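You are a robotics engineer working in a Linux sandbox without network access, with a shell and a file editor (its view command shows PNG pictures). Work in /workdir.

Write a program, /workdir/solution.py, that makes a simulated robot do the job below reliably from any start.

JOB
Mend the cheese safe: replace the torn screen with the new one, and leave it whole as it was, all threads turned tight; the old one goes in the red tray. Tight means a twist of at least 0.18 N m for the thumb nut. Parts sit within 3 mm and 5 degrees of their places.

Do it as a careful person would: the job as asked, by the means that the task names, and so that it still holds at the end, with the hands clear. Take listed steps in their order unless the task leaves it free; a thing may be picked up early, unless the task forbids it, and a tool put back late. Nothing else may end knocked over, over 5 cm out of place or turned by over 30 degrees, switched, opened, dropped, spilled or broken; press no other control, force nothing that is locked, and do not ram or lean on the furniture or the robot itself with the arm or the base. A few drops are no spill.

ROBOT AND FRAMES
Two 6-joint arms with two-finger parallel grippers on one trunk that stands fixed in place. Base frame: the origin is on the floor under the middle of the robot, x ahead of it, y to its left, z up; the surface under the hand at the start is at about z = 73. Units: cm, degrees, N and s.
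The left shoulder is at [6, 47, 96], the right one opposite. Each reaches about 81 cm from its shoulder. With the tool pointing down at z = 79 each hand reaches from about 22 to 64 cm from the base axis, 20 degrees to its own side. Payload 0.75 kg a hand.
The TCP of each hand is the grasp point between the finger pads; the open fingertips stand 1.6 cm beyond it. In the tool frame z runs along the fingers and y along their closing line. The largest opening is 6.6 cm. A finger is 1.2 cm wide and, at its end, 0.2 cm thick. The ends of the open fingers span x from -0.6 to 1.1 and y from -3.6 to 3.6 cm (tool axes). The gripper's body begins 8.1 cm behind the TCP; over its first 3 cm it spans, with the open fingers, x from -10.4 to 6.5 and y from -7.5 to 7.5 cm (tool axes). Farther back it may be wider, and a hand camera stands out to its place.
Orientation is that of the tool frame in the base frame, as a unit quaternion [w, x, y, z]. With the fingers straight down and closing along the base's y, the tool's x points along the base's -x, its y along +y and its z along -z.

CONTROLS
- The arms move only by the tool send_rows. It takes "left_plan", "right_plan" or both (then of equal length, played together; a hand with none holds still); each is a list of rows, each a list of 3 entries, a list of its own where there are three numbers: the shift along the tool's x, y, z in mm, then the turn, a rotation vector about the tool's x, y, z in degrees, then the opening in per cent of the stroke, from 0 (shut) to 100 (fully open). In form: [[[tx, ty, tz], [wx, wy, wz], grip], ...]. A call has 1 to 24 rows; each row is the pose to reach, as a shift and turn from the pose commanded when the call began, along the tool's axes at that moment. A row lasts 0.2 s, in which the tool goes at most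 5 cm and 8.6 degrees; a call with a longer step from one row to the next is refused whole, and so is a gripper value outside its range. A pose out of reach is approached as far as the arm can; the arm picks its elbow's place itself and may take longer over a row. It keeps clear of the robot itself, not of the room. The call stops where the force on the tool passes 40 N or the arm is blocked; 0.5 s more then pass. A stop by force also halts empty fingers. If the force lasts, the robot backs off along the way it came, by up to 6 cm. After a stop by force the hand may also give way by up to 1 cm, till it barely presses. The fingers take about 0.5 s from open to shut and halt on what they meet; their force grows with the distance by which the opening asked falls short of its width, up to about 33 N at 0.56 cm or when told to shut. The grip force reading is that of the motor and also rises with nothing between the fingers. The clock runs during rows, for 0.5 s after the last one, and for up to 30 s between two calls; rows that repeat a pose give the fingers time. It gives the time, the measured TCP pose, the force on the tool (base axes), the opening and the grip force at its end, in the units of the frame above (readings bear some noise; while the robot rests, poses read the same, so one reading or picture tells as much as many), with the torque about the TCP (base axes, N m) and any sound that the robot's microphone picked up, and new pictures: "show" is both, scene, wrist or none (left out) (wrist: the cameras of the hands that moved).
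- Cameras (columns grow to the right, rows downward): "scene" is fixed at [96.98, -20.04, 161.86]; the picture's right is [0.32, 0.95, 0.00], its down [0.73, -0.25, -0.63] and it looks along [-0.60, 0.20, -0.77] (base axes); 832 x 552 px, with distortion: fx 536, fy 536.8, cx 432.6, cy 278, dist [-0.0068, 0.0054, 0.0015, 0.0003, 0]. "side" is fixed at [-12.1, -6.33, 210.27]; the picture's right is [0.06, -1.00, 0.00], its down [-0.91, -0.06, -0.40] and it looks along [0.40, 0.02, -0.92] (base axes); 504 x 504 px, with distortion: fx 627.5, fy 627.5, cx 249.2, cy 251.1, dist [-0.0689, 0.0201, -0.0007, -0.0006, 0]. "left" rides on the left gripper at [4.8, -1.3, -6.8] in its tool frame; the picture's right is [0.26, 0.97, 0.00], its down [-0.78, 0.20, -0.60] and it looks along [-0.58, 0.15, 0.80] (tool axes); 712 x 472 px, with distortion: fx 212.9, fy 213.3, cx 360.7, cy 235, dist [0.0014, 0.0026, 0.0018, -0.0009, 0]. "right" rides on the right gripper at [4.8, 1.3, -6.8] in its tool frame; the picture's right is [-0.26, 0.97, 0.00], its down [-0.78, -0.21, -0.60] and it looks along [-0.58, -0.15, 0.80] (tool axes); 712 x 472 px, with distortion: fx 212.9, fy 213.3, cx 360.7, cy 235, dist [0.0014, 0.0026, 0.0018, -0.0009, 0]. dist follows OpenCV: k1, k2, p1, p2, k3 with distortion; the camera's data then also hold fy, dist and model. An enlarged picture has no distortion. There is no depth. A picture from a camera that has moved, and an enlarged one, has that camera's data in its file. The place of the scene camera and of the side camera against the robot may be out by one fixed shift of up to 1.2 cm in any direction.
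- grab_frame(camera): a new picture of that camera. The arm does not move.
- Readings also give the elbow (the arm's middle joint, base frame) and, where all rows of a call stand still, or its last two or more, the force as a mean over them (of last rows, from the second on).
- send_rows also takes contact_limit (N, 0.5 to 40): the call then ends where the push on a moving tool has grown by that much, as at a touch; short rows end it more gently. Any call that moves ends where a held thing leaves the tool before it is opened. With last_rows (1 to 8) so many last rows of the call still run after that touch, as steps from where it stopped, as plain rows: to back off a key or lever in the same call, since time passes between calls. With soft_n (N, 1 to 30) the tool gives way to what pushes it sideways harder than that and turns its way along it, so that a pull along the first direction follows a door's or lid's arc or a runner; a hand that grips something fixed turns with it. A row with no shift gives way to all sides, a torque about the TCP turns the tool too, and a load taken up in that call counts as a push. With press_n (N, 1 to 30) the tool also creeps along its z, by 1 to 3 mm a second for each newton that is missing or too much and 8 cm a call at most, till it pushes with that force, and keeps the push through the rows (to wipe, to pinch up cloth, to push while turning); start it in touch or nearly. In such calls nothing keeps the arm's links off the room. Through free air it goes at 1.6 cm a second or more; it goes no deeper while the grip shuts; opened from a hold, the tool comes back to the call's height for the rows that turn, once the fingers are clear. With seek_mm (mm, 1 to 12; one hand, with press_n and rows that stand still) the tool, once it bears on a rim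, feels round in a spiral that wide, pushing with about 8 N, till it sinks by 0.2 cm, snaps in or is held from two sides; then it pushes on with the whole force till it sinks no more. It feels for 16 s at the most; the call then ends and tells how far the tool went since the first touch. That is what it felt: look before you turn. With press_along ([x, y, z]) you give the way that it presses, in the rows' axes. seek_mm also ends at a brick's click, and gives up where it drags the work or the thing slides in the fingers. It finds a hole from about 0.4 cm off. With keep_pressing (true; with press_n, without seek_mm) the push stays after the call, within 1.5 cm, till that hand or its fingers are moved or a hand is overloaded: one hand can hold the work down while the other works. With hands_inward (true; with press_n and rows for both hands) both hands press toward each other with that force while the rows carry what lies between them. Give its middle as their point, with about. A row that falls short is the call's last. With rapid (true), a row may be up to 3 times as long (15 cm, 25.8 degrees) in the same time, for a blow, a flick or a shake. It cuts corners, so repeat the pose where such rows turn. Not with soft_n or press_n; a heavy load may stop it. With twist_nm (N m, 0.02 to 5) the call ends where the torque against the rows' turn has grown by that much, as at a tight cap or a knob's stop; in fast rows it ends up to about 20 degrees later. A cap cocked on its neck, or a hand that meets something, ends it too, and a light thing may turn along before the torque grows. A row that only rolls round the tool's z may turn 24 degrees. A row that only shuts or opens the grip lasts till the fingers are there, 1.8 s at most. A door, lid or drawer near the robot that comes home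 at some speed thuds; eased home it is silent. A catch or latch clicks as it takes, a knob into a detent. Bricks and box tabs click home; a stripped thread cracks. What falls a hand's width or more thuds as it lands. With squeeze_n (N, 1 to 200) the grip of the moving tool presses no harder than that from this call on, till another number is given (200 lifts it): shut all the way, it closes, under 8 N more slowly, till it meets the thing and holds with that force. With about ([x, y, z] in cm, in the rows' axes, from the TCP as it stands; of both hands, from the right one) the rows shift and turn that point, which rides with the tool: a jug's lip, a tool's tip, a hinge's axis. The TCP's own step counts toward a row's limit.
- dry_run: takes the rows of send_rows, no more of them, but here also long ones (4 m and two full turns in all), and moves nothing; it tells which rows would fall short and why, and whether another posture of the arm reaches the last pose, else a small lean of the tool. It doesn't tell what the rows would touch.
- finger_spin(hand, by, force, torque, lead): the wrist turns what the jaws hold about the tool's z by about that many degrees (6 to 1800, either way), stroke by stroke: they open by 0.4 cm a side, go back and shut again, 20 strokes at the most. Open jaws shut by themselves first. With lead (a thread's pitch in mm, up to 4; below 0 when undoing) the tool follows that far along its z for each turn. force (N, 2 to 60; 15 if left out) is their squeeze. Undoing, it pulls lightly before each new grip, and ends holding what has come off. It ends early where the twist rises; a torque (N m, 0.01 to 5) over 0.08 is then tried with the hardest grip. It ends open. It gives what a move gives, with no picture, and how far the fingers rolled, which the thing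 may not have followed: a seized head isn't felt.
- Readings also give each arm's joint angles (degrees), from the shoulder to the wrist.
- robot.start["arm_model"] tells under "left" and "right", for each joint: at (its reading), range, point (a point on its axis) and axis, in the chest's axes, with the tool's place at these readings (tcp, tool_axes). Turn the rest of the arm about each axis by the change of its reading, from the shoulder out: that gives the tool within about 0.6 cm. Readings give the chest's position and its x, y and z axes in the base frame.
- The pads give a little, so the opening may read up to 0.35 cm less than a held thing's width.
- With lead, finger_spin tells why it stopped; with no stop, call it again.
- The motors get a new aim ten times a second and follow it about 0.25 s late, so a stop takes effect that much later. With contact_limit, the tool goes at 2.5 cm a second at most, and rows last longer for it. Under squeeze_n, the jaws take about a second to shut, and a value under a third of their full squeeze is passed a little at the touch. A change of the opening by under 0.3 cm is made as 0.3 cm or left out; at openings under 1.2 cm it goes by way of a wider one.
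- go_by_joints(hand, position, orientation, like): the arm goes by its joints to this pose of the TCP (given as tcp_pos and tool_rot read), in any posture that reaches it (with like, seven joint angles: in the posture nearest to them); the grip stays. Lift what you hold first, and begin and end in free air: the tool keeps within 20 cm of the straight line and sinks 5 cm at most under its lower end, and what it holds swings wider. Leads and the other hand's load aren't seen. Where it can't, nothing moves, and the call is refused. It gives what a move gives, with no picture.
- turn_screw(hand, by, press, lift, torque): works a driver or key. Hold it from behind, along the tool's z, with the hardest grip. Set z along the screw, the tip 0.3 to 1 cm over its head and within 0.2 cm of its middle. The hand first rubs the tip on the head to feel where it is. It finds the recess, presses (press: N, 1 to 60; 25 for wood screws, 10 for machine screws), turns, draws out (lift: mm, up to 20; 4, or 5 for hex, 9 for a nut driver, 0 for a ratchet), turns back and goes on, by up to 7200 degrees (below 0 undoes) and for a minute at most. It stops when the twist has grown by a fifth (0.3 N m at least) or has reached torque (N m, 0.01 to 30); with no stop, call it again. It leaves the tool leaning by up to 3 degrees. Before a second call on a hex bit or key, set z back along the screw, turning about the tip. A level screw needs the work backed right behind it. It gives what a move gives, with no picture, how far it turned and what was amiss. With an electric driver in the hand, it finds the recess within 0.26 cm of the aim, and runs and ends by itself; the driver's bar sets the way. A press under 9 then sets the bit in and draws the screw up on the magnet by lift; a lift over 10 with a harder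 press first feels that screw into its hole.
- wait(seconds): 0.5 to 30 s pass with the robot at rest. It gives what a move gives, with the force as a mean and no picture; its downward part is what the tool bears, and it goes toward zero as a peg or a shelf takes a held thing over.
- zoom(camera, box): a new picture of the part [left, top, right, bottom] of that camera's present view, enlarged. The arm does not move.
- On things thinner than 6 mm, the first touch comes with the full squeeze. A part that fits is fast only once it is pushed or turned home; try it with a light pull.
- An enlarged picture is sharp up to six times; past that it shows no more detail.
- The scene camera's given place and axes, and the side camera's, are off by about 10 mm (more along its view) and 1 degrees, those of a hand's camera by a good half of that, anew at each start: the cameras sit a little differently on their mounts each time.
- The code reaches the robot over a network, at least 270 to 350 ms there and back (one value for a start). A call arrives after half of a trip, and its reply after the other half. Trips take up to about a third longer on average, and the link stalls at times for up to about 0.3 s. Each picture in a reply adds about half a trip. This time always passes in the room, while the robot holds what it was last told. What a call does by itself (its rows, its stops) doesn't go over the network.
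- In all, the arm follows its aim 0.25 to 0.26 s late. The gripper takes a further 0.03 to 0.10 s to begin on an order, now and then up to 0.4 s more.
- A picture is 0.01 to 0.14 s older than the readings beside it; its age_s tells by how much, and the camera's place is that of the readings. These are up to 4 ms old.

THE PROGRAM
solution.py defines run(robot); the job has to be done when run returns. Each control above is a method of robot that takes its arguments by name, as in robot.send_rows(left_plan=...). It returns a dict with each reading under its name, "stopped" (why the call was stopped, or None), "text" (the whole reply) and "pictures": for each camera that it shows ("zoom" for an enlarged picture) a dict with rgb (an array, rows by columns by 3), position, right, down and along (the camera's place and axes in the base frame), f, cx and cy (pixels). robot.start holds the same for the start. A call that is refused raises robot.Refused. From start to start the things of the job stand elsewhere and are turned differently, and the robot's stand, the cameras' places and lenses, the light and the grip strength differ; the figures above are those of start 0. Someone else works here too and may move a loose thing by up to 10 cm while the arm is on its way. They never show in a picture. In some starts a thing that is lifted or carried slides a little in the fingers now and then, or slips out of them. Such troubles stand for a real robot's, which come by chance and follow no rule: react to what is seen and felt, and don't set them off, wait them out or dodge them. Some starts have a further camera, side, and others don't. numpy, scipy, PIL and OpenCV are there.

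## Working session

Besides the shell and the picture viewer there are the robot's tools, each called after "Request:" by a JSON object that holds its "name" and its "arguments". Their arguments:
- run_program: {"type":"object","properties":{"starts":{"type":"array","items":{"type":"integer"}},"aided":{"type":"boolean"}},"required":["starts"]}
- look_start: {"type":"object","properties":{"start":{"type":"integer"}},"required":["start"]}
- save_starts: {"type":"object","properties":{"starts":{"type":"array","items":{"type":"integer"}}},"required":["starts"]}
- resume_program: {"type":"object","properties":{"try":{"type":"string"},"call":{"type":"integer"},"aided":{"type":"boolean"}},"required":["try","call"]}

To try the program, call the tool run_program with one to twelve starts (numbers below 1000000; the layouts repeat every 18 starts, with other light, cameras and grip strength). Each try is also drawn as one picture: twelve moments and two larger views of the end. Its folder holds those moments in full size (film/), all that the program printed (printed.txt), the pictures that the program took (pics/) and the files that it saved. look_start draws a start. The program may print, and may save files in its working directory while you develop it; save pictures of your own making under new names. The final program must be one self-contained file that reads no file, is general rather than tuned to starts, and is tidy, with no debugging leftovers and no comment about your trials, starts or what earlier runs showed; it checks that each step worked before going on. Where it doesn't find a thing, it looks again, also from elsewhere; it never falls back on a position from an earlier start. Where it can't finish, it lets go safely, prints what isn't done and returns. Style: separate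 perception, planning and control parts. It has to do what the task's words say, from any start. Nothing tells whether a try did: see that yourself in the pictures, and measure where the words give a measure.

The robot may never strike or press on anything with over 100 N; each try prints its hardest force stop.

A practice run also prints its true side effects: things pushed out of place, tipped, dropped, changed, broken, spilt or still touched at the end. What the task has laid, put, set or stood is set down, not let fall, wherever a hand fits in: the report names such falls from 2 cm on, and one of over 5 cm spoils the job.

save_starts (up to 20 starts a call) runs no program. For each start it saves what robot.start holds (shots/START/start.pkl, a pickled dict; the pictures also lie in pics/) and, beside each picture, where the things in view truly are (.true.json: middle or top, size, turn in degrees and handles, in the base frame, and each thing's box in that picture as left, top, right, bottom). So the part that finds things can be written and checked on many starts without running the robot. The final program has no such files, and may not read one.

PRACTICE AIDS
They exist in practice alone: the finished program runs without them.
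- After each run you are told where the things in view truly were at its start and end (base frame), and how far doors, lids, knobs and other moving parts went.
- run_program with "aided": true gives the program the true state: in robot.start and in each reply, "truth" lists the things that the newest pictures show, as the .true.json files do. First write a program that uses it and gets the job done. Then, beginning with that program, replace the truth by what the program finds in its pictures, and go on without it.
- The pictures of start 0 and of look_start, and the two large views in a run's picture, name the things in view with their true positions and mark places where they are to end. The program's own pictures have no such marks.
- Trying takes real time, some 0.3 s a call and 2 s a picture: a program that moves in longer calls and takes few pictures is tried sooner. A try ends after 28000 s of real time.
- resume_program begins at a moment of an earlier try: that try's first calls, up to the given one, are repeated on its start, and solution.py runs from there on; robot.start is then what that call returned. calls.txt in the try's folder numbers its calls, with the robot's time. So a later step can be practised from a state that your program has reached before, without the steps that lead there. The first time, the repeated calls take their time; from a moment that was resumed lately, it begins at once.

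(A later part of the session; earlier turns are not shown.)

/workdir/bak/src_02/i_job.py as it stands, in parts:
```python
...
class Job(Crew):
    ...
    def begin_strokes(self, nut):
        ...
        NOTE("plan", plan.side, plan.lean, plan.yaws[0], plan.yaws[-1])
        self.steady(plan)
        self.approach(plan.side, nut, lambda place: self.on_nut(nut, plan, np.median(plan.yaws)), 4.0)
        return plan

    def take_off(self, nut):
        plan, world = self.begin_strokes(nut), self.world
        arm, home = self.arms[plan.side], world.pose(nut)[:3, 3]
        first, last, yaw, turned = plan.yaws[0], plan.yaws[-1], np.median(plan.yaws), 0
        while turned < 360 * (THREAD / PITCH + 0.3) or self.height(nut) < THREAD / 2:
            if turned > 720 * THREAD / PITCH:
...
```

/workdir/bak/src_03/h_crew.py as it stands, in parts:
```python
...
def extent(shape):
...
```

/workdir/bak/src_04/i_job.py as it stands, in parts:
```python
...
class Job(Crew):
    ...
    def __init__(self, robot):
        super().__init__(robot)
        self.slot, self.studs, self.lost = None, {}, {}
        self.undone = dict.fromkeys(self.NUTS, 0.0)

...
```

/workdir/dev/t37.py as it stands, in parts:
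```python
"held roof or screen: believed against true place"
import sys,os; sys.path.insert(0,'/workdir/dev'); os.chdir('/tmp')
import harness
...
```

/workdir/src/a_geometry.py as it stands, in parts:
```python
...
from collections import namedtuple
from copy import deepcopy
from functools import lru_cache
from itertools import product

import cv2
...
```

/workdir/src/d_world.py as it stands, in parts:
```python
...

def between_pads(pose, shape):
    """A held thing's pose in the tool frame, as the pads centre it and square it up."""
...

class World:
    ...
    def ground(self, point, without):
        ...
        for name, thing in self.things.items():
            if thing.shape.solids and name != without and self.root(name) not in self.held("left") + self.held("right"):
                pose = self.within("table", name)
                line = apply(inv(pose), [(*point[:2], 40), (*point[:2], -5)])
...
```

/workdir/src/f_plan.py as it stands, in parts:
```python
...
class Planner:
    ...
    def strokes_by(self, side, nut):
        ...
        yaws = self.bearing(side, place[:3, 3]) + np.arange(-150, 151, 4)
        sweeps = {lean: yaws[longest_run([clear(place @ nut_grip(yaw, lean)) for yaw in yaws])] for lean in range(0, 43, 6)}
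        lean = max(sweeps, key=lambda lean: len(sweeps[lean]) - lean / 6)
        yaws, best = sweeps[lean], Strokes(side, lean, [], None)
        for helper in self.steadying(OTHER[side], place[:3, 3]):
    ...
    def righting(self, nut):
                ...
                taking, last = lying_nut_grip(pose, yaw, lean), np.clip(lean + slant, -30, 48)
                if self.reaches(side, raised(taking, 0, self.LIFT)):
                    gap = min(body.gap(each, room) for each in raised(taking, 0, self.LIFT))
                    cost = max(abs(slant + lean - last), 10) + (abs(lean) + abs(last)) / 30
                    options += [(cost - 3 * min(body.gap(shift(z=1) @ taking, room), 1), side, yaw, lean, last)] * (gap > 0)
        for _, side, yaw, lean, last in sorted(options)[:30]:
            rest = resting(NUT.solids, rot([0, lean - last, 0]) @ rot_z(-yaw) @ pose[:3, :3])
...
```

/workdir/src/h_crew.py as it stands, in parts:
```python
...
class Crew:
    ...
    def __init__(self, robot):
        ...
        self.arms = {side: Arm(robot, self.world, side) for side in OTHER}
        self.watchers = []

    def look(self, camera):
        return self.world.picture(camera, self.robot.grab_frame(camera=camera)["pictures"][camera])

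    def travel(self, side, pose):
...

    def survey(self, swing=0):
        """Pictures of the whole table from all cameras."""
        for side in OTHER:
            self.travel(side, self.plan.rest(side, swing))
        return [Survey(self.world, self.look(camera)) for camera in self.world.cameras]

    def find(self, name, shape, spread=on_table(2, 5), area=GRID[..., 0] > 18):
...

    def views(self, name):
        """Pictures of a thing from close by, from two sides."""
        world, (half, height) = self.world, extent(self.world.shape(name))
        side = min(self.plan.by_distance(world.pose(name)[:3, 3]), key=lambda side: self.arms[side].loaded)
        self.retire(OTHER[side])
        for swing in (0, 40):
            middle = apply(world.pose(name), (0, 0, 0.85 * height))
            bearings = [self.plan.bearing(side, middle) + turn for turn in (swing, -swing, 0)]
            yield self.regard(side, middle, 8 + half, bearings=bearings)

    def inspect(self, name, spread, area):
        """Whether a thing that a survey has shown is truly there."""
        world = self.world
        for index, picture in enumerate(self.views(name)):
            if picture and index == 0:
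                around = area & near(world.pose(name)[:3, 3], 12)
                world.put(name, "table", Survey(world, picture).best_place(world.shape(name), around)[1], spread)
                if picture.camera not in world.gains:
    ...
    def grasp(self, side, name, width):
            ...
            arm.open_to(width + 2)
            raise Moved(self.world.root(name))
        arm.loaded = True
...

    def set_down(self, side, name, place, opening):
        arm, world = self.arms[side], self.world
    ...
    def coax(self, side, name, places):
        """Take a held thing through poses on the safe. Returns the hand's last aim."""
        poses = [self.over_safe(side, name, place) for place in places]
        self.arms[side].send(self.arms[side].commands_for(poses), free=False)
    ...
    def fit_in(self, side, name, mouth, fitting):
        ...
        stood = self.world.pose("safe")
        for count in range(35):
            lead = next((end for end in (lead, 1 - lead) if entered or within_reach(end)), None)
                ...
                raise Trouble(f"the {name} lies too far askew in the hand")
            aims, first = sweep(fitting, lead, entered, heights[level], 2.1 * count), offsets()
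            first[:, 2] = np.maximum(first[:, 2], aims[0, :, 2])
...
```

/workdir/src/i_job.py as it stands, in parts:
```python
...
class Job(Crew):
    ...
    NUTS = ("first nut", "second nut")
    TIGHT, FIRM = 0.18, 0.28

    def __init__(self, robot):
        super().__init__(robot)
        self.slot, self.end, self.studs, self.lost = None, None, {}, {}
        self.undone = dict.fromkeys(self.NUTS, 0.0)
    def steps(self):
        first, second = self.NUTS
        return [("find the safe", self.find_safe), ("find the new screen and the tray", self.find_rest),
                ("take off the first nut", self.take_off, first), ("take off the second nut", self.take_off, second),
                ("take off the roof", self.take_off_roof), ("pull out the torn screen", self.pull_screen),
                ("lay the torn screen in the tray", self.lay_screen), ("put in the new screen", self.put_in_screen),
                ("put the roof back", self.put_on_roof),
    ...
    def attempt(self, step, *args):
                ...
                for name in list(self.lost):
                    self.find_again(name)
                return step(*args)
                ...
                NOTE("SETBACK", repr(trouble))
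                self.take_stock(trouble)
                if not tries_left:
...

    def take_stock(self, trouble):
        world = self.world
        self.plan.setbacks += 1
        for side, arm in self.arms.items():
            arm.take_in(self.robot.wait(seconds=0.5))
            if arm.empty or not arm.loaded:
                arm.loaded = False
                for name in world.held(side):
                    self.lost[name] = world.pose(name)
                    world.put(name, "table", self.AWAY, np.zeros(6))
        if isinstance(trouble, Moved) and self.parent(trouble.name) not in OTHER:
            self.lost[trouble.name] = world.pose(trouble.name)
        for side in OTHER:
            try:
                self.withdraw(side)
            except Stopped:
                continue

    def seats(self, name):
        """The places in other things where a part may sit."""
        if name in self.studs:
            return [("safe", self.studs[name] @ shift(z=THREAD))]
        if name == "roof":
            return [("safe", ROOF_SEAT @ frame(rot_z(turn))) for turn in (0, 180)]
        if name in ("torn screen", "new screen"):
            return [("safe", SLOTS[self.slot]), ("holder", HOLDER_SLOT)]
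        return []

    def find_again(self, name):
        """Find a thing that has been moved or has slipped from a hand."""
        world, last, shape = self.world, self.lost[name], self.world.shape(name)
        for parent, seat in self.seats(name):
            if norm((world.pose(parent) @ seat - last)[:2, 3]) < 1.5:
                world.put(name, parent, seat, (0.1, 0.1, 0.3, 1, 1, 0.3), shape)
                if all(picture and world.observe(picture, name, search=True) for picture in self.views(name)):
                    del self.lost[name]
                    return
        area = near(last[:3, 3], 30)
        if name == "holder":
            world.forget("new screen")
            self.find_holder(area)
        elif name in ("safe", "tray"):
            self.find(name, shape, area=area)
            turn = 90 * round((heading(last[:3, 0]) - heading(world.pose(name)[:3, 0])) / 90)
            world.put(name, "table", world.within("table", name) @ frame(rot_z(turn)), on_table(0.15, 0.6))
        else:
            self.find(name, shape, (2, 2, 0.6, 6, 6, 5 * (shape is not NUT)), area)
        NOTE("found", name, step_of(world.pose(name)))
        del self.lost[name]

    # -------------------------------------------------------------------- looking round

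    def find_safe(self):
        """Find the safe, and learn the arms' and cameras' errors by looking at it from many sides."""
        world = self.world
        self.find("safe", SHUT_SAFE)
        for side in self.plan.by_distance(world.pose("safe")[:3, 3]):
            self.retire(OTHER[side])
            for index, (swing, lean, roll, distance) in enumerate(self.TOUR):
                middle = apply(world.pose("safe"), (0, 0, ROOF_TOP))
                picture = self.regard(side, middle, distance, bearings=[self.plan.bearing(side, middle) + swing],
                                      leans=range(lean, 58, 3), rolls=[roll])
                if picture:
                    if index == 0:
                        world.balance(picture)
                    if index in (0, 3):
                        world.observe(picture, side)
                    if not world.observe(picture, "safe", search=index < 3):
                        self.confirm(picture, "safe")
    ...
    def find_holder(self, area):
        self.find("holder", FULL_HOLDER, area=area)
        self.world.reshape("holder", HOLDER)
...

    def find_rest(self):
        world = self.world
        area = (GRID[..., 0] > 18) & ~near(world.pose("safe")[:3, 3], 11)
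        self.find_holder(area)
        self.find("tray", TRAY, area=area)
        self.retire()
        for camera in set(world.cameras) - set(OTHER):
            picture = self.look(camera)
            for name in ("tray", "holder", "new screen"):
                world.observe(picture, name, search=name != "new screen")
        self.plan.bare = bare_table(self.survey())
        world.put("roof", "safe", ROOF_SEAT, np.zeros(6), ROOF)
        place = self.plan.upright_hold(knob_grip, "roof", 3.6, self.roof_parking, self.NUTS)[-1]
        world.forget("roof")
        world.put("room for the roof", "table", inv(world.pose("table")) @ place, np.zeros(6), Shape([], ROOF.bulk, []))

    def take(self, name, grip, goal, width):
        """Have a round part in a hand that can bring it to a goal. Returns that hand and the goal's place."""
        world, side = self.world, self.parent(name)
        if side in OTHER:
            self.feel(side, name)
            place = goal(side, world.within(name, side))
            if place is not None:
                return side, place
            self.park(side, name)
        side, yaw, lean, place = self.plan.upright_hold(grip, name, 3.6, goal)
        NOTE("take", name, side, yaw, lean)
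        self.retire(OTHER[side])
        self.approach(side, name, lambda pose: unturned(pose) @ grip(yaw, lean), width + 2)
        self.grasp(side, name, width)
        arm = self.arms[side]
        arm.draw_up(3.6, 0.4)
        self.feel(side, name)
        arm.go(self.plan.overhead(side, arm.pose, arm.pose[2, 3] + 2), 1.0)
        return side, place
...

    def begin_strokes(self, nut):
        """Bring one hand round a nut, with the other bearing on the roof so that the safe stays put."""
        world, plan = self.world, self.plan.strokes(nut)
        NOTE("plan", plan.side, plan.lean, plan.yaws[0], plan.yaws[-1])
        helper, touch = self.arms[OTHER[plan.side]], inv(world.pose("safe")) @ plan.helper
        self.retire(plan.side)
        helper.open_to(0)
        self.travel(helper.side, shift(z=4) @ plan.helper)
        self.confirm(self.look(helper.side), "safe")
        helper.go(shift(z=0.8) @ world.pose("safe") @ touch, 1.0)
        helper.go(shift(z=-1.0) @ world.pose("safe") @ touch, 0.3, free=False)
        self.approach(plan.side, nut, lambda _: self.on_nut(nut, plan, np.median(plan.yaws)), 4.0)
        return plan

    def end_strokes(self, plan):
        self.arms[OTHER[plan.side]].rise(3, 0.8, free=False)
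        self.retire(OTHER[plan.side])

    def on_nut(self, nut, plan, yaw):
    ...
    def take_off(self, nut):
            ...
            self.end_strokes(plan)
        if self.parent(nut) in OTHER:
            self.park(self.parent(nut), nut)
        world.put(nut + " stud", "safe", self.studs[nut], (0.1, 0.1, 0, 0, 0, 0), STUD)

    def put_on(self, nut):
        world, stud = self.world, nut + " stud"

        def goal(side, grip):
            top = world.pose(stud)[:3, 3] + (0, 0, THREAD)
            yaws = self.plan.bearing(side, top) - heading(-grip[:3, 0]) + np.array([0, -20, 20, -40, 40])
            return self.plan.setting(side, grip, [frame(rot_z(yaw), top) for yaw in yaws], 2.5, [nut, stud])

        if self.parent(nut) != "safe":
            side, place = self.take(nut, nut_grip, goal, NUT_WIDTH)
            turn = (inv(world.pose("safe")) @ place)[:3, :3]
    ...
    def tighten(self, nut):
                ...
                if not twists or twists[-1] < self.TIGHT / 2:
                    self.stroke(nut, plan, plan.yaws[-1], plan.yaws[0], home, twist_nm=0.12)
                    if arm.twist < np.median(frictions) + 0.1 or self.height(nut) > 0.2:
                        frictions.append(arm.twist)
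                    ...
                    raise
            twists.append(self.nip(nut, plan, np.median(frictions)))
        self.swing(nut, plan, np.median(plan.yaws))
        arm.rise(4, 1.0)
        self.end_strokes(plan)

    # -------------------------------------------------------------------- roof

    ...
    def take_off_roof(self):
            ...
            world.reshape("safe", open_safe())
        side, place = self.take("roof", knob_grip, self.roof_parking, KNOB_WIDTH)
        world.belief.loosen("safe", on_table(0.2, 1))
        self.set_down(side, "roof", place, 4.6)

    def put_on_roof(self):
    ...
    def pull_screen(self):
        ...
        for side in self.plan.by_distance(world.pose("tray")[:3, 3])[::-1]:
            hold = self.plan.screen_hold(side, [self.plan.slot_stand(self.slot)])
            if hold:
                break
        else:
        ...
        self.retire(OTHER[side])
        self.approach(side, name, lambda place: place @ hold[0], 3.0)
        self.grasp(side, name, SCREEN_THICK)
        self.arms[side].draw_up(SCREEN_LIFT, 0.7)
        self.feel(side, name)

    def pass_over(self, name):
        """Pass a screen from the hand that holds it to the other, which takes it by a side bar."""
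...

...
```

```bash
cd /workdir; cp -r src bak/src_08; cat > /tmp/e7.py <<'EOF'
import sys; sys.path.insert(0,'/workdir/dev')
from ed import *
H='h_crew.py'
sub(H,'''        self.watchers = []

    def look''','''        self.watchers = []
        for side, arm in self.arms.items():
            arm.partner = self.arms[OTHER[side]]

    def look''')
fn(H,'retire','''
    def retire(self, *sides, swing=0):
        """Bring hands to rest, the empty ones wide open, so that their cameras see the most."""
        for side in sides or OTHER:
            self.travel(side, self.plan.rest(side, swing))
            if not self.arms[side].loaded:
                self.arms[side].open_to(WIDEST)
''')
fn(H,'survey','''
    def survey(self, swing=0):
        """Pictures of the whole table from all cameras."""
        self.retire(swing=swing)
        return [Survey(self.world, self.look(camera)) for camera in self.world.cameras]
''')
fn(H,'find','''
    def find(self, name, shape, areas, spread=on_table(2, 5), hints=()):
        """Search for a thing at any hinted places, then in the areas that are given for some levels."""
        self.world.put(name, "table", self.AWAY, np.zeros(6), shape)
        if any(self.inspect(name, place, spread) for place in hints):
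            return
        for swing in (0, 25, -25):
            for place in likely_places(self.survey(swing), shape, areas)[:3]:
                if self.inspect(name, place, spread):
                    return
                areas = {level: area & ~near(place[:3, 3], 3) for level, area in areas.items()}
        raise Trouble(f"the {name} was not found")
''')
fn(H,'views','''
    def views(self, name):
        """Pictures of a thing from close by, from one side after another."""
        world, (half, height) = self.world, extent(self.world.shape(name))
        leans = np.roll(range(10, 61, 5), -4 * (world.shape(name) is NUT))
        for swing in (0, 40, -40, 75):
            pose = world.pose(name)
            middle = apply(pose, (0, 0, height * (0.85 if tilt(pose) < 20 else 0.5)))
            sides = sorted(self.plan.by_distance(middle), key=lambda side: self.arms[side].loaded)
            for side, distance in product(sides, (8, 14, 24)):
                self.retire(OTHER[side])
                bearings = [self.plan.bearing(side, middle) + turn for turn in (swing, -swing, swing / 2, 0)]
                picture = self.regard(side, middle, distance + half, bearings=bearings, leans=leans)
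                if picture:
                    yield picture
                    break
''')
fn(H,'inspect','''
    def inspect(self, name, place, spread):
        """Whether a thing is at or near a place. It has to lie the same way in two views in a row."""
        world, shape, level, before = self.world, self.world.shape(name), place[2, 3], None
        world.put(name, "table", place @ shape.rests[0], spread)
        for picture in self.views(name):
            if before is None:
                places = [Survey(world, picture, name).best_place(shape, near(place[:3, 3], 12), level)[1], place]
                world.put(name, "table", places[0] @ shape.rests[0], spread)
                if picture.camera not in world.gains:
                    world.balance(picture)
            else:
                places = [footing(before, shape, level)]
            places = [world.landed(each, name) for each in places]
            guesses = [("table", each @ rest, spread, shape, each, True) for each in places for rest in shape.rests]
            seen, = world.choose(name, [picture], [(True,)] * (before is not None) + guesses, 0.7 + (shape is NUT))
            if not seen or seen.share < 0.6:
                break
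            if before is not None and alike(before, world.within("table", name), shape):
                return True
            before = world.within("table", name)
        world.put(name, "table", self.AWAY, np.zeros(6))
        return False
''')
sub(H,'raise Moved(self.world.root(name))','raise Moved(name)')
after(H,'grasp','''
    def lift(self, side, name, grip, width):
        """Take a thing and lift it clear. `grip` gives the hand's pose from the thing's."""
        arm = self.arms[side]
        self.retire(OTHER[side])
        self.approach(side, name, grip, width + 2)
        self.grasp(side, name, width)
        arm.draw_up(Planner.LIFT, 0.4)
        self.feel(side, name)
        arm.go(self.plan.overhead(side, arm.pose, arm.pose[2, 3] + 2), 1.0)
''')
fn(H,'set_down','''
    def set_down(self, side, name, place):
        """Put what a hand holds on the table, and draw the hand up."""
        arm, world, shape = self.arms[side], self.world, self.world.shape(name)
        NOTE("park", name, place[:3, 3])
        self.retire(OTHER[side])
        self.travel(side, shift(z=6) @ self.holding(side, name, place))
        self.feel(side, name)
        arm.go(shift(z=1.2) @ self.holding(side, name, place), 1.2)
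        self.feel(side, name)
        arm.go(shift(z=-0.15) @ self.holding(side, name, place), 0.3, free=False)
        place = footing(world.within("table", name), shape, 0)
        arm.open_to(arm.opening + 2)
        world.put(name, "table", place @ shape.rests[0], on_table(0.3, 2 * (shape is not NUT)), pivot=place)
        arm.rise(6, 1.0)
''')
sub(H,'poses = [self.over_safe(side, name, place) for place in places]','poses = [self.plan.swung(side, self.over_safe(side, name, place), -0.8, 12) for place in places]')
sub(H,'range(35)','range(45)')
sub(H,'heights[level], 2.1 * count)','heights[level], count)')

D='d_world.py'
after(D,'between_pads','''
def footing(pose, shape, level):
    """The upright frame at some level under the middle of a thing, however that lies."""
    middle = apply(pose, (0, 0, extent(shape)[1] / 2))
    return frame(rot_z(heading(pose[:3, 1]) - 90), (*middle[:2], level))


def alike(first, second, shape):
    """Whether two poses of a thing are turned the same way, as far as that can be seen."""
    change = inv(first) @ second
    return tilt(change) < 15 if shape is NUT else norm(turn_of(change)) < 10
''')
after(D,'ground','''
    def landed(self, place, name):
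        """A thing's place, lifted on to anything low that lies there."""
        step = self.ground(place[:3, 3], name) - place[2, 3]
        return shift(z=step * (abs(step) < 3.2)) @ place
''')
sub(D,'''            if thing.shape.solids and name != without and self.root(name) not in self.held("left") + self.held("right"):
''','''            if thing.shape.solids and self.root(name) != without and thing.parent not in self.arms:
''')

J='i_job.py'
sub(J,'''    TIGHT, FIRM = 0.18, 0.28
''','''    TIGHT, FIRM = 0.18, 0.28
    FALLEN = (2, 2, 0.6, 8, 8, 12)
''')
sub(J,'self.slot, self.end, self.studs, self.lost = None, None, {}, {}','self.slot, self.studs, self.lost = None, {}, {}')
fn(J,'take_stock','''
    def take_stock(self, trouble):
        """Note what has slipped from a hand or has been moved, and get the hands clear."""
        world, reply = self.world, self.robot.wait(seconds=0.5)
        self.plan.setbacks += 1
        if isinstance(trouble, Moved) and self.parent(trouble.name) not in OTHER:
            self.lost.update({name: world.pose(name) for name in (world.root(trouble.name), trouble.name)})
        for side, arm in self.arms.items():
            arm.take_in(reply)
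            if arm.empty or not arm.loaded:
                arm.loaded = False
                for name in world.held(side):
                    self.lost[name] = world.pose(name)
                    world.put(name, "table", self.AWAY, np.zeros(6))
        for side in OTHER:
            with suppress(Trouble):
                self.withdraw(side)
''')
fn(J,'seats','''
    def seats(self, name):
        """The places in other things where a part may sit."""
        if name in self.studs:
            return [("safe", self.studs[name] @ shift(z=THREAD))]
        if name == "roof":
            return [("safe", ROOF_SEAT)]
        if name in ("torn screen", "new screen"):
            return [("safe", SLOTS[self.slot])] + [("holder", HOLDER_SLOT)] * (name == "new screen")
        return []

    def sits(self, name, parent, seat):
        """Whether two views show a part in a seat."""
        world = self.world
        world.put(name, parent, seat, (0.1, 0.1, 0.3, 1, 1, 0.3))
        seen = [world.observe(picture, name, search=True) for picture in islice(self.views(name), 2)]
        x, y, z = (inv(seat) @ world.within(parent, name))[:3, 3]
        return bool(seen) and all(seen) and max(abs(x), abs(y), z) < 0.45
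''')
fn(J,'find_again','''
    def find_again(self, name):
        """Find a thing that has been moved or has slipped from a hand."""
        world, last = self.world, self.lost[name]
        seats = [(parent, seat) for parent, seat in self.seats(name)
                 if norm((world.pose(parent) @ seat - last)[:2, 3]) < 12]
        if name == "holder":
            world.forget("new screen")
            self.find_holder(near(last[:3, 3], 30))
        elif not any(self.sits(name, *seat) for seat in seats):
            self.find_near(name, inv(world.pose("table")) @ last)
        NOTE("found", name, self.parent(name), step_of(world.pose(name)), tilt(world.pose(name)))
        del self.lost[name]

    def find_near(self, name, last):
        """Search round a thing's last pose over the table. A part may also have fallen on the safe."""
        world, shape = self.world, self.world.shape(name)
        areas, spread, level = {0: near(last[:3, 3], 45)}, on_table(2, 5), 0
        if name not in ("safe", "tray"):
            areas[ROOF_TOP], spread = near(world.pose("safe")[:3, 3], 10), self.FALLEN
            level = world.ground(last[:3, 3], name)
        roofed = name == "safe" and "roof" in world.things and self.parent("roof") == "safe"
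        try:
            self.find(name, ROOFED_SAFE if roofed else shape, areas, spread, [footing(last, shape, level)])
        finally:
            world.reshape(name, shape)
        pose = world.within("table", name)
        if shape is NUT:
            pose = levelled(pose) if tilt(pose) < 20 else pose
        elif shape is not SCREEN:
            pose = pose @ frame(rot_z(90 * round((heading(last[:3, 0]) - heading(pose[:3, 0])) / 90)))
        world.put(name, "table", pose, np.divide(spread, 10), pivot=footing(pose, shape, pose[2, 3]))

    def let_go(self):
        """Put down what the hands hold and draw them clear, as far as that can be done."""
        self.lost.clear()
        for side in OTHER:
            for name in self.world.held(side):
                with suppress(Trouble):
                    self.park(name)
        for side in OTHER:
            with suppress(Trouble):
                self.retire(side)
''')
sub(J,'self.find("safe", SHUT_SAFE)','self.find("safe", SHUT_SAFE, {0: AHEAD})')
sub(J,'self.find("holder", FULL_HOLDER, area=area)','self.find("holder", FULL_HOLDER, {0: area})')
fn(J,'find_rest','''
    def find_rest(self):
        """Find the new screen and the tray, and set aside some of the bare table for the roof."""
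        world = self.world
        area = AHEAD & ~near(world.pose("safe")[:3, 3], 11)
        world.forget("new screen")
        self.find_holder(area)
        self.find("tray", TRAY, {0: area})
        self.retire()
        for camera in set(world.cameras) - set(OTHER):
            picture = self.look(camera)
            for name in ("tray", "holder", "new screen"):
                world.observe(picture, name, search=name != "new screen")
        self.plan.bare = bare_table(self.survey())
        world.put("roof", "safe", ROOF_SEAT, np.zeros(6), ROOF)
        hold = self.plan.upright_hold(knob_grip, "roof", self.roof_parking, self.NUTS)
        world.forget("roof")
        if hold is None:
            raise Trouble("there is no room on the table for the roof")
        place = inv(world.pose("table")) @ hold[-1]
        world.put("room for the roof", "table", place, np.zeros(6), Shape([], ROOF.bulk, []))

    # -------------------------------------------------------------------- loose parts
''')
fn(J,'take','''
    def take(self, name, grip, goal, width):
        """Take a round part in a grip that can bring it to a goal. Returns the hand and the goal's place."""
        if self.parent(name) in OTHER:
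            self.park(name)
        for _ in range(5):
            hold = tilt(self.world.pose(name)) < 20 and self.plan.upright_hold(grip, name, goal)
            if hold:
                side, yaw, lean, place = hold
                NOTE("take", name, side, yaw, lean)
                self.lift(side, name, lambda pose: unturned(pose) @ grip(yaw, lean), width)
                return side, place
            if name in self.NUTS:
                self.stand_up(name)
            elif goal != self.roof_parking:
                self.move_roof()
        raise Trouble(f"neither hand can take the {name}")
''')
fn(J,'park','''
    def park(self, name):
        """Put a held thing on the bare table: upright if the hand can do that, else as it hangs."""
        world, side, shape = self.world, self.parent(name), self.world.shape(name)
        self.feel(side, name)
        for rest in (shape.rests[0], resting(shape.bulk, world.pose(name)[:3, :3])):
            place = self.plan.parking(side, name, world.within(name, side), rest)
            if place is not None:
                self.set_down(side, name, place)
                return self.confirm(self.look(side), name)
        raise Trouble(f"there is no room on the table for the {name}")

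    def stand_up(self, nut):
        """Move a nut that lies awkwardly to a handy place, turning it upright as far as one go allows."""
        side, yaw, lean, place = self.plan.righting(nut)
        NOTE("right", nut, side, yaw, lean, tilt(self.world.pose(nut)), tilt(place))
        self.lift(side, nut, lambda pose: lying_nut_grip(pose, yaw, lean), NUT_WIDTH)
        self.set_down(side, nut, place)
        self.lost[nut] = self.world.pose(nut)
        self.find_again(nut)
''')
fn(J,'begin_strokes','''
    def begin_strokes(self, nut):
        """Bring one hand round a nut, with the other bearing on the roof so that the safe stays put."""
        world, plan = self.world, self.plan.strokes(nut)
        NOTE("plan", plan.side, plan.lean, plan.yaws[0], plan.yaws[-1])
        helper = self.arms[OTHER[plan.side]]
        self.retire(plan.side)
        helper.open_to(0)
        self.travel(helper.side, shift(z=4) @ world.pose("safe") @ plan.helper)
        self.confirm(self.look(helper.side), "safe")
        helper.go(shift(z=0.8) @ world.pose("safe") @ plan.helper, 1.0)
        self.steady(plan)
        self.approach(plan.side, nut, lambda _: self.on_nut(nut, plan, np.median(plan.yaws)), 4.0)
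        return plan

    def steady(self, plan):
        self.arms[OTHER[plan.side]].go(shift(z=-1.0) @ self.world.pose("safe") @ plan.helper, 0.3, free=False)
''')
fn(J,'stroke','''
    def stroke(self, nut, plan, first, last, home, press=0.0, **guard):
        """Take hold of a nut and turn it along its thread, steering it towards the place where it belongs."""
        arm, pace = self.arms[plan.side], 8 if plan.lean else 20
        self.swing(nut, plan, first)
        stray = (home - self.world.pose(nut)[:3, 3]) * (1, 1, 0)
        stray = stray * 0.45 / max(norm(stray), 0.45) - press * UP
        poses = [shift(*stray * min(1, 3 * share) + UP * PITCH * share * (last - first) / 360)
                 @ self.on_nut(nut, plan, first + share * (last - first))
                 for share in np.linspace(0, 1, int(abs(last - first) / pace) + 2)[1:]]
        commands = [arm.command] + arm.commands_for(poses, 1.2 * pace)
        arm.send(commands + commands[-1:], [0.0] * (len(commands) + 1), False, rapid=True, **guard)
        NOTE("stroke", nut, round(self.height(nut), 2), stray, arm.twist, arm.reading("force"), arm.opening)
        if arm.opening < NUT_WIDTH / 2:
            raise Moved(nut)
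''')
sub(J,'''        if self.parent(nut) in OTHER:
            self.park(self.parent(nut), nut)
        world.put(nut + " stud", "safe", self.studs[nut], (0.1, 0.1, 0, 0, 0, 0), STUD)
''','''        if self.parent(nut) in OTHER:
            self.park(nut)
        if world.ground(world.pose(nut)[:3, 3], nut) > 0:
            self.stand_up(nut)
''')
sub(J,'''        def goal(side, grip):
            top = world.pose(stud)[:3, 3] + (0, 0, THREAD)
            yaws = self.plan.bearing(side, top) - heading(-grip[:3, 0]) + np.array([0, -20, 20, -40, 40])
            return self.plan.setting(side, grip, [frame(rot_z(yaw), top) for yaw in yaws], 2.5, [nut, stud])

        if self.parent(nut) != "safe":
''','''        def goal(side, grip, spare):
            top = world.pose(stud)[:3, 3] + (0, 0, THREAD)
            yaws = self.plan.bearing(side, top) - heading(-grip[:3, 0]) + np.array([0, -20, 20, -40, 40])
            return self.plan.setting(side, grip, [frame(rot_z(yaw), top) for yaw in yaws], 2.5, [nut, stud], spare)

        if self.parent(nut) != "safe":
            world.put(stud, "safe", self.studs[nut], (0.1, 0.1, 0, 0, 0, 0), STUD)
''')
sub(J,'''                    self.stroke(nut, plan, plan.yaws[-1], plan.yaws[0], home, twist_nm=0.12)
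''','''                    press = 0.3 * (self.height(nut) > THREAD - 1.5 * PITCH)
                    self.stroke(nut, plan, plan.yaws[-1], plan.yaws[0], home, press, twist_nm=0.12)
''')
sub(J,'''                    raise
            twists.append(self.nip(nut, plan, np.median(frictions)))
        self.swing(nut, plan, np.median(plan.yaws))
        arm.rise(4, 1.0)
        self.end_strokes(plan)
''','''                    raise
                self.steady(plan)
            twists.append(self.nip(nut, plan, np.median(frictions)))
        self.swing(nut, plan, np.median(plan.yaws))
        arm.rise(4, 1.0)
        self.end_strokes(plan)
        if self.height(nut) > THREAD / 2:
            raise Trouble(f"the {nut} has seized above the roof")
''')
fn(J,'roof_parking','''
    def roof_parking(self, side, grip, _):
        return self.plan.parking(side, "roof", grip)

    def move_roof(self):
        """Bring the roof to a handy place on the table."""
        side, place = self.take("roof", knob_grip, self.roof_parking, KNOB_WIDTH)
        self.world.belief.loosen("safe", on_table(0.2, 1))
        self.set_down(side, "roof", place)
        self.confirm(self.look(side), "roof")
''')
sub(J,'''        side, place = self.take("roof", knob_grip, self.roof_parking, KNOB_WIDTH)
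        world.belief.loosen("safe", on_table(0.2, 1))
        self.set_down(side, "roof", place, 4.6)
''','''        if self.parent("roof") in OTHER:
            self.park("roof")
        if self.parent("roof") == "safe" or world.ground(world.pose("roof")[:3, 3], "roof") > 0:
            self.move_roof()
''')
sub(J,'''        def goal(side, grip):
            places = [world.pose("safe") @ ROOF_SEAT @ frame(rot_z(turn)) for turn in (0, 180)]
            places.sort(key=lambda place: abs(wrap(heading(-(place @ grip)[:3, 0]) - self.plan.bearing(side, place[:3, 3]))))
            return self.plan.setting(side, grip, places, 3.5, ["roof"], spare=1.5)
''','''        def goal(side, grip, spare):
            bearing = self.plan.bearing(side, world.pose("safe")[:3, 3])
            places = [world.pose("safe") @ ROOF_SEAT @ frame(rot_z(turn)) for turn in (0, 180)]
            places.sort(key=lambda place: abs(wrap(heading(-(place @ grip)[:3, 0]) - bearing)))
            return self.plan.setting(side, grip, places, 3.5, ["roof"], spare)
''')
sub(J,'''            hold = self.plan.screen_hold(side, [self.plan.slot_stand(self.slot)])
            if hold:
''','''            grip = self.plan.screen_hold(side, [self.plan.slot_stand(self.slot)])
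            if grip is not None:
''')
sub(J,'''        self.approach(side, name, lambda place: place @ hold[0], 3.0)
        self.grasp(side, name, SCREEN_THICK)
        self.arms[side].draw_up(SCREEN_LIFT, 0.7)
        self.feel(side, name)
''','''        self.approach(side, name, lambda pose: pose @ grip, 3.0)
        self.grasp(side, name, SCREEN_THICK)
        self.arms[side].draw_up(SCREEN_LIFT, 0.7)
        self.feel(side, name)

    def pick_up_flat(self, name):
        side, grip = self.plan.flat_hold(name)
        self.lift(side, name, lambda pose: shift(z=-0.2) @ pose @ grip, SCREEN_BAR)
''')
sub(J,'''    def pass_over(self, name):
        """Pass a screen from the hand that holds it to the other, which takes it by a side bar."""
''','''    def pass_over(self, name, grips):
        """Pass a screen from the hand that holds it to the other, which takes it in one of some grips."""
''')
sub(J,'self.plan.handover(giver.side, world.within(name, giver.side))','self.plan.handover(giver.side, world.within(name, giver.side), grips)')
sub(J,'''        self.retire(giver.side)
''','''        self.retire(giver.side)
        if grip[2, 3] < 3:
            world.hold(name, taker.side, world.within(taker.side, name) @ UPSIDE_DOWN, World.IN_HAND)
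''')
fn(J,'lay_screen','''
    def in_tray(self, name):
        middle = apply(self.world.within("tray", name), (0, 0, SCREEN_TALL / 2))
        return self.parent(name) == "table" and abs(middle).max() < 3

    def lay_screen(self):
        world, name = self.world, "torn screen"
        self.pull_screen()
        if self.in_tray(name):
            return
        if self.parent(name) not in OTHER:
            self.pick_up_flat(name)

        def laying():
            self.confirm(self.feel(side, name), "tray")
            return self.plan.laying(side, world.within(name, side))

        for _ in range(3):
            side = self.parent(name)
            self.feel(side, name)
            if self.plan.laying(side, world.within(name, side)):
                break
            self.pass_over(name, SIDE_GRIPS)
''')
EOF
echo
```

```text
(no output)
```

```bash
cd /workdir; python - <<'EOF'
s=open('/tmp/e7.py').read()
s=s[:s.index("fn(J,'lay_screen'")]
s=s.replace("self.root(name) != without and thing.parent not in self.arms","without not in (name, self.root(name)) and thing.parent not in self.arms")
s+=r'''
fn(J,'lay_screen',"""
    def ready(self, name, use, grips):
        \"\"\"Pass a screen between the hands till `use` has a plan for a hand and its grip. Returns hand and plan.

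        `grips` gives the grips in which a hand may take it over.
        \"\"\"
        if self.parent(name) not in OTHER:
            self.pick_up_flat(name)
        for _ in range(4):
            side = self.parent(name)
            self.feel(side, name)
            plan = use(side, self.world.within(name, side))
            if plan is not None:
                return side, plan
            self.pass_over(name, grips(OTHER[side]))
        raise Trouble(f"no grip on the {name} will do")

    def in_tray(self, name):
        middle = apply(self.world.within("tray", name), (0, 0, SCREEN_TALL / 2))
        return self.parent(name) == "table" and abs(middle).max() < 3

    def lay_screen(self):
        world, name = self.world, "torn screen"
        self.pull_screen()
        if self.in_tray(name):
            return
        for _ in range(2):
            side, (entry, path) = self.ready(name, self.plan.laying, lambda _: SIDE_GRIPS)
            self.travel(side, entry[0])
            self.confirm(self.look(side), "tray")
        arm = self.arms[side]
        for pose, pace in zip(entry[1:], (1.0, 0.5, 0.3)):
            arm.go(pose, pace, free=pace == 1.0)
        arm.open_to(4.0)
        self.lost[name] = world.pose("tray") @ ON_ITS_BACK
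        world.put(name, "table", self.AWAY, np.zeros(6))
        arm.follow(path, free=False)
        self.find_again(name)
        if not self.in_tray(name):
            raise Trouble("the torn screen has missed the tray")
""")
fn(J,'put_in_screen',"""
    def put_in_screen(self):
        world, name = self.world, "new screen"

        def grips(taker):
            best, grip = self.plan.entry_hold(self.slot, name, (taker, OTHER[taker]))
            return [grip, UPSIDE_DOWN @ grip] if best == taker else SIDE_GRIPS

        if self.parent(name) == "holder":
            side, grip = self.plan.entry_hold(self.slot, name, self.plan.by_distance(world.pose(name)[:3, 3]))
            NOTE("hold", side, step_of(grip))
            self.draw_out(side, name, grip, 3)
            self.withdraw(side)
        if self.parent(name) != "safe":
            side, end = self.ready(name, partial(self.plan.entry, self.slot), grips)
            mouth = shift(z=POST_TOP - end[2, 3]) @ end
            self.present(side, name, mouth, 2.0)
            self.fit_in(side, name, mouth, SCREEN_FITTING)
            self.push_home(side, name, end)
            self.arms[side].open_to(2.5)
            seat = shift(z=SLOTS[self.slot][2, 3] - end[2, 3]) @ end
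            world.put(name, "safe", seat, (0.05, 0.05, 0.4, 0, 0, 0))
            self.arms[side].rise(5, 1.0)
            self.confirm(self.look(side), name)
            NOTE("seated", step_of(inv(seat) @ world.within("safe", name)))
        world.forget(name)
        world.reshape("safe", open_safe())


def run(robot):
    undone = Job(robot).mend()
    print("Not done: " + "; ".join(undone) + "." if undone else "The cheese safe is mended.")
""")
sub(J,"""        self.retire(OTHER[side])
        self.approach(side, name, lambda pose: pose @ grip, 3.0)
        self.grasp(side, name, SCREEN_THICK)
        self.arms[side].draw_up(SCREEN_LIFT, 0.7)
        self.feel(side, name)
""","""        self.draw_out(side, name, grip, SCREEN_LIFT)

    def draw_out(self, side, name, grip, height):
        \"\"\"Take a standing screen by its top bar and draw it up out of its grooves.\"\"\"
        self.retire(OTHER[side])
        self.approach(side, name, lambda pose: pose @ grip, 3.0)
        self.grasp(side, name, SCREEN_THICK)
        self.arms[side].draw_up(height, 0.7 if height > 5 else 0.5)
        self.feel(side, name)
""")
sub(J,"""                ("put the second nut back", self.put_on, second), ("tighten the second nut", self.tighten, second),
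                ("put the first nut back", self.put_on, first), ("tighten the first nut", self.tighten, first),
                ("draw the hands clear", self.retire)]
""","""                ("screw the second nut back on", self.screw_on, second),
                ("screw the first nut back on", self.screw_on, first), ("draw the hands clear", self.retire)]

    def mend(self):
        \"\"\"Do the steps, as far as they can be done. Returns the titles of those that were not.\"\"\"
        steps, undone = self.steps(), []
        for index, (title, step, *args) in enumerate(steps):
            try:
                self.attempt(step, *args)
            except Trouble as trouble:
                print(f"Could not {title}: {trouble}.")
                self.let_go()
                if (step not in (self.lay_screen, self.screw_on) or self.parent("torn screen") == "safe"
                        or any(arm.loaded for arm in self.arms.values())):
                    return undone + [title for title, *_ in steps[index:]]
                undone.append(title)
        return undone
""")
sub(J,'def tighten(self, nut):','def screw_on(self, nut):')
P='f_plan.py'
sub(P,'best = Strokes(side, lean, free, helper)','best = Strokes(side, lean, free, inv(self.world.pose("safe")) @ helper)')
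sub(P,'def entry_hold(self, slot, name):','def entry_hold(self, slot, name, sides):')
sub(P,'product(self.entry_stands(slot), self.by_distance(pose[:3, 3]))','product(self.entry_stands(slot), sides)')
sub(P,"""        room = self.room(side, (name, "table", OTHER[side]))
        for share""","""        room = self.room(side, (name, "table", OTHER[side]))
        if body.points[:, 2].min() < -0.3:
            return None
        for share""")
sub(P,"""        facing = self.bearing(side, tray[:3, 3])""","""        if norm(askew[:3, 3]) > 3 or not by_its_faces(grip):
            return None
        facing = self.bearing(side, tray[:3, 3])""")
sub(P,"""        raise Trouble(f"the {side} hand cannot reach into the tray")""","""        return None""")
sub(P,'lays it in the tray.','lays it in the tray, or None if it cannot.')
sub('e_search.py','indexing="ij"), -1)\n','indexing="ij"), -1)\nAHEAD = GRID[..., 0] > 18\n')
sub('a_geometry.py','''+"'''"+'''from copy import deepcopy
from functools import lru_cache
from itertools import product
'''+"''','''"+'''from contextlib import suppress
from copy import deepcopy
from functools import lru_cache, partial
from itertools import islice, product
'''+"''')\n"
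open('/tmp/e7.py','w').write(s)
EOF
python /tmp/e7.py && python -c "
import sys; sys.path.insert(0,'/workdir/dev'); import core" ; awk 'length>120{print FILENAME": "FNR": "length}' src/*.py; python -m pyflakes --version; python -m flake8 --version
```

```text
src/f_plan.py: 248: 124
src/f_plan.py: 303: 124
python3.13: No module named pyflakes
python3.13: No module named flake8
```

```bash
cd /workdir; cat > /tmp/e8.py <<'EOF'
import sys; sys.path.insert(0,'/workdir/dev')
from ed import *
P='f_plan.py'
sub(P,'''        sweeps = {lean: yaws[longest_run([clear(place @ nut_grip(yaw, lean)) for yaw in yaws])] for lean in range(0, 43, 6)}
''','''        sweeps = {lean: yaws[longest_run([clear(place @ nut_grip(yaw, lean)) for yaw in yaws])]
                  for lean in range(0, 43, 6)}
''')
sub(P,'''                if self.reaches(side, raised(taking, 0, self.LIFT)):
                    gap = min(body.gap(each, room) for each in raised(taking, 0, self.LIFT))
                    cost = max(abs(slant + lean - last), 10) + (abs(lean) + abs(last)) / 30
                    options += [(cost - 3 * min(body.gap(shift(z=1) @ taking, room), 1), side, yaw, lean, last)] * (gap > 0)
''','''                if self.fits(side, raised(taking, 0, self.LIFT), body, room, 0):
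                    cost = max(abs(slant + lean - last), 10) + (abs(lean) + abs(last)) / 30
                    options.append((cost - 3 * min(body.gap(shift(z=1) @ taking, room), 1), side, yaw, lean, last))
''')
EOF
python /tmp/e8.py
cat > dev/build.py <<'EOF'
"build the single-file program: build.py OUT"
import sys,glob,re,ast,builtins,collections
text='\n\n\n'.join(open(f).read().strip('\n') for f in sorted(glob.glob('/workdir/src/[a-z]_*.py')))+'\n'
lines=[l for l in text.split('\n') if not re.match(r'\s*(TRACE|SEEN|NOTE)\(',l)]
text='\n'.join(lines); assert not re.search(r'\b(TRACE|SEEN|NOTE)\b',text)
tree=ast.parse(text); uses=collections.Counter(); defs=set()
for n in ast.walk(tree):
    if isinstance(n,ast.Name): (uses.update([n.id]) if isinstance(n.ctx,ast.Load) else defs.add(n.id))
    elif isinstance(n,ast.Attribute): (uses.update([n.attr]) if isinstance(n.ctx,ast.Load) else defs.add(n.attr))
    elif isinstance(n,(ast.FunctionDef,ast.ClassDef)): defs.add(n.name)
    elif isinstance(n,ast.arg): defs.add(n.arg)
    elif isinstance(n,ast.alias): defs.add(n.asname or n.name)
    elif isinstance(n,ast.ExceptHandler) and n.name: defs.add(n.name)
print('unused',sorted(d for d in defs if not uses[d] and not d.startswith('_')))
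print('undefined',sorted({n.id for n in ast.walk(tree) if isinstance(n,ast.Name)}-defs-set(dir(builtins))))
own={n.attr for n in ast.walk(tree) if isinstance(n,ast.Attribute) and (isinstance(n.value,ast.Name) and n.value.id in('self','world','arm','giver','taker','helper') or isinstance(n.value,ast.Attribute) and n.value.attr in('plan','world','belief'))}
print('unknown attrs',sorted(own-defs))
for f in ast.walk(tree):
    if isinstance(f,ast.FunctionDef):
        st={n.id for n in ast.walk(f) if isinstance(n,ast.Name) and isinstance(n.ctx,ast.Store)}|{a.arg for a in f.args.args}; ld={n.id for n in ast.walk(f) if isinstance(n,ast.Name) and isinstance(n.ctx,ast.Load)}
        if st-ld-{'_','self'}: print('unused local',f.name,st-ld-{'_','self'})
print('long',[i+1 for i,l in enumerate(lines) if len(l)>120],'lines',len(lines))
open(sys.argv[1],'w').write(text)
EOF
python dev/build.py /tmp/sol.py; cat solution.py
```

```text
unused ['rays', 'run']
undefined []
unknown attrs []
long [] lines 2445
import sys; sys.path.insert(0,'/workdir/dev')
from harness import *
def run(robot):
    auto(robot)
```

```bash
cd /workdir; python - <<'EOF'
import sys; sys.path.insert(0,'/workdir/dev')
from ed import *
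fn('c_picture.py','rays','')
EOF
python dev/build.py /tmp/sol.py; cat > /tmp/t40.py <<'EOF'
import sys; sys.path.insert(0,'/workdir/dev')
from t19 import *
for s in range(18):
    W,plan=world_of(s); t=time.time(); name='new screen'
    side,grip=plan.entry_hold(0,name,plan.by_distance(W.pose(name)[:3,3]))
    end=plan.entry(0,side,grip)
    pulls=[(sd,plan.screen_hold(sd,[plan.slot_stand(0)]) is not None) for sd in plan.by_distance(W.pose('tray')[:3,3])[::-1]]
    lay=[(sd,plan.laying(sd,SIDE_GRIPS[0]) is not None) for sd in OTHER]
    print(s,side,grip[1,3].round(1),round(180-tilt(grip)),end[2,3].round(1),pulls,lay,round(time.time()-t))
EOF
python /tmp/t40.py
```

```text
unused ['run']
undefined []
unknown attrs []
long [] lines 2440
0 left 0.2 25 2.2 [('left', True), ('right', True)] [('left', False), ('right', True)] 0
1 left 1.0 5 2.2 [('left', True), ('right', True)] [('left', False), ('right', True)] 0
2 left 1.1 20 2.2 [('left', True), ('right', True)] [('left', False), ('right', True)] 0
3 left -1.1 20 2.2 [('left', True), ('right', True)] [('left', False), ('right', True)] 0
4 left 0.1 10 2.2 [('left', True), ('right', True)] [('left', False), ('right', True)] 0
5 left 0.2 35 2.2 [('left', True), ('right', True)] [('left', False), ('right', True)] 0
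6 left -0.0 0 2.2 [('left', True), ('right', True)] [('left', False), ('right', True)] 0
7 left 1.1 10 2.2 [('left', True), ('right', True)] [('left', False), ('right', True)] 0
8 left 1.1 10 2.2 [('left', True), ('right', True)] [('left', False), ('right', True)] 0
9 left 1.1 15 2.2 [('left', True), ('right', True)] [('left', False), ('right', True)] 0
10 left -0.0 0 2.2 [('left', True), ('right', True)] [('left', False), ('right', True)] 0
11 left -0.0 0 2.2 [('left', True), ('right', True)] [('left', False), ('right', True)] 0
12 left -0.0 0 2.2 [('left', True), ('right', True)] [('left', False), ('right', True)] 0
13 left 1.1 10 2.2 [('left', True), ('right', True)] [('left', False), ('right', True)] 0
14 left 0.1 10 2.2 [('left', True), ('right', False)] [('left', False), ('right', True)] 0
15 left 0.1 15 2.2 [('left', True), ('right', True)] [('left', False), ('right', True)] 0
16 left -0.0 0 2.2 [('left', True), ('right', False)] [('left', False), ('right', True)] 0
17 left 2.3 45 2.9 [('left', True), ('right', True)] [('left', False), ('right', True)] 2
```

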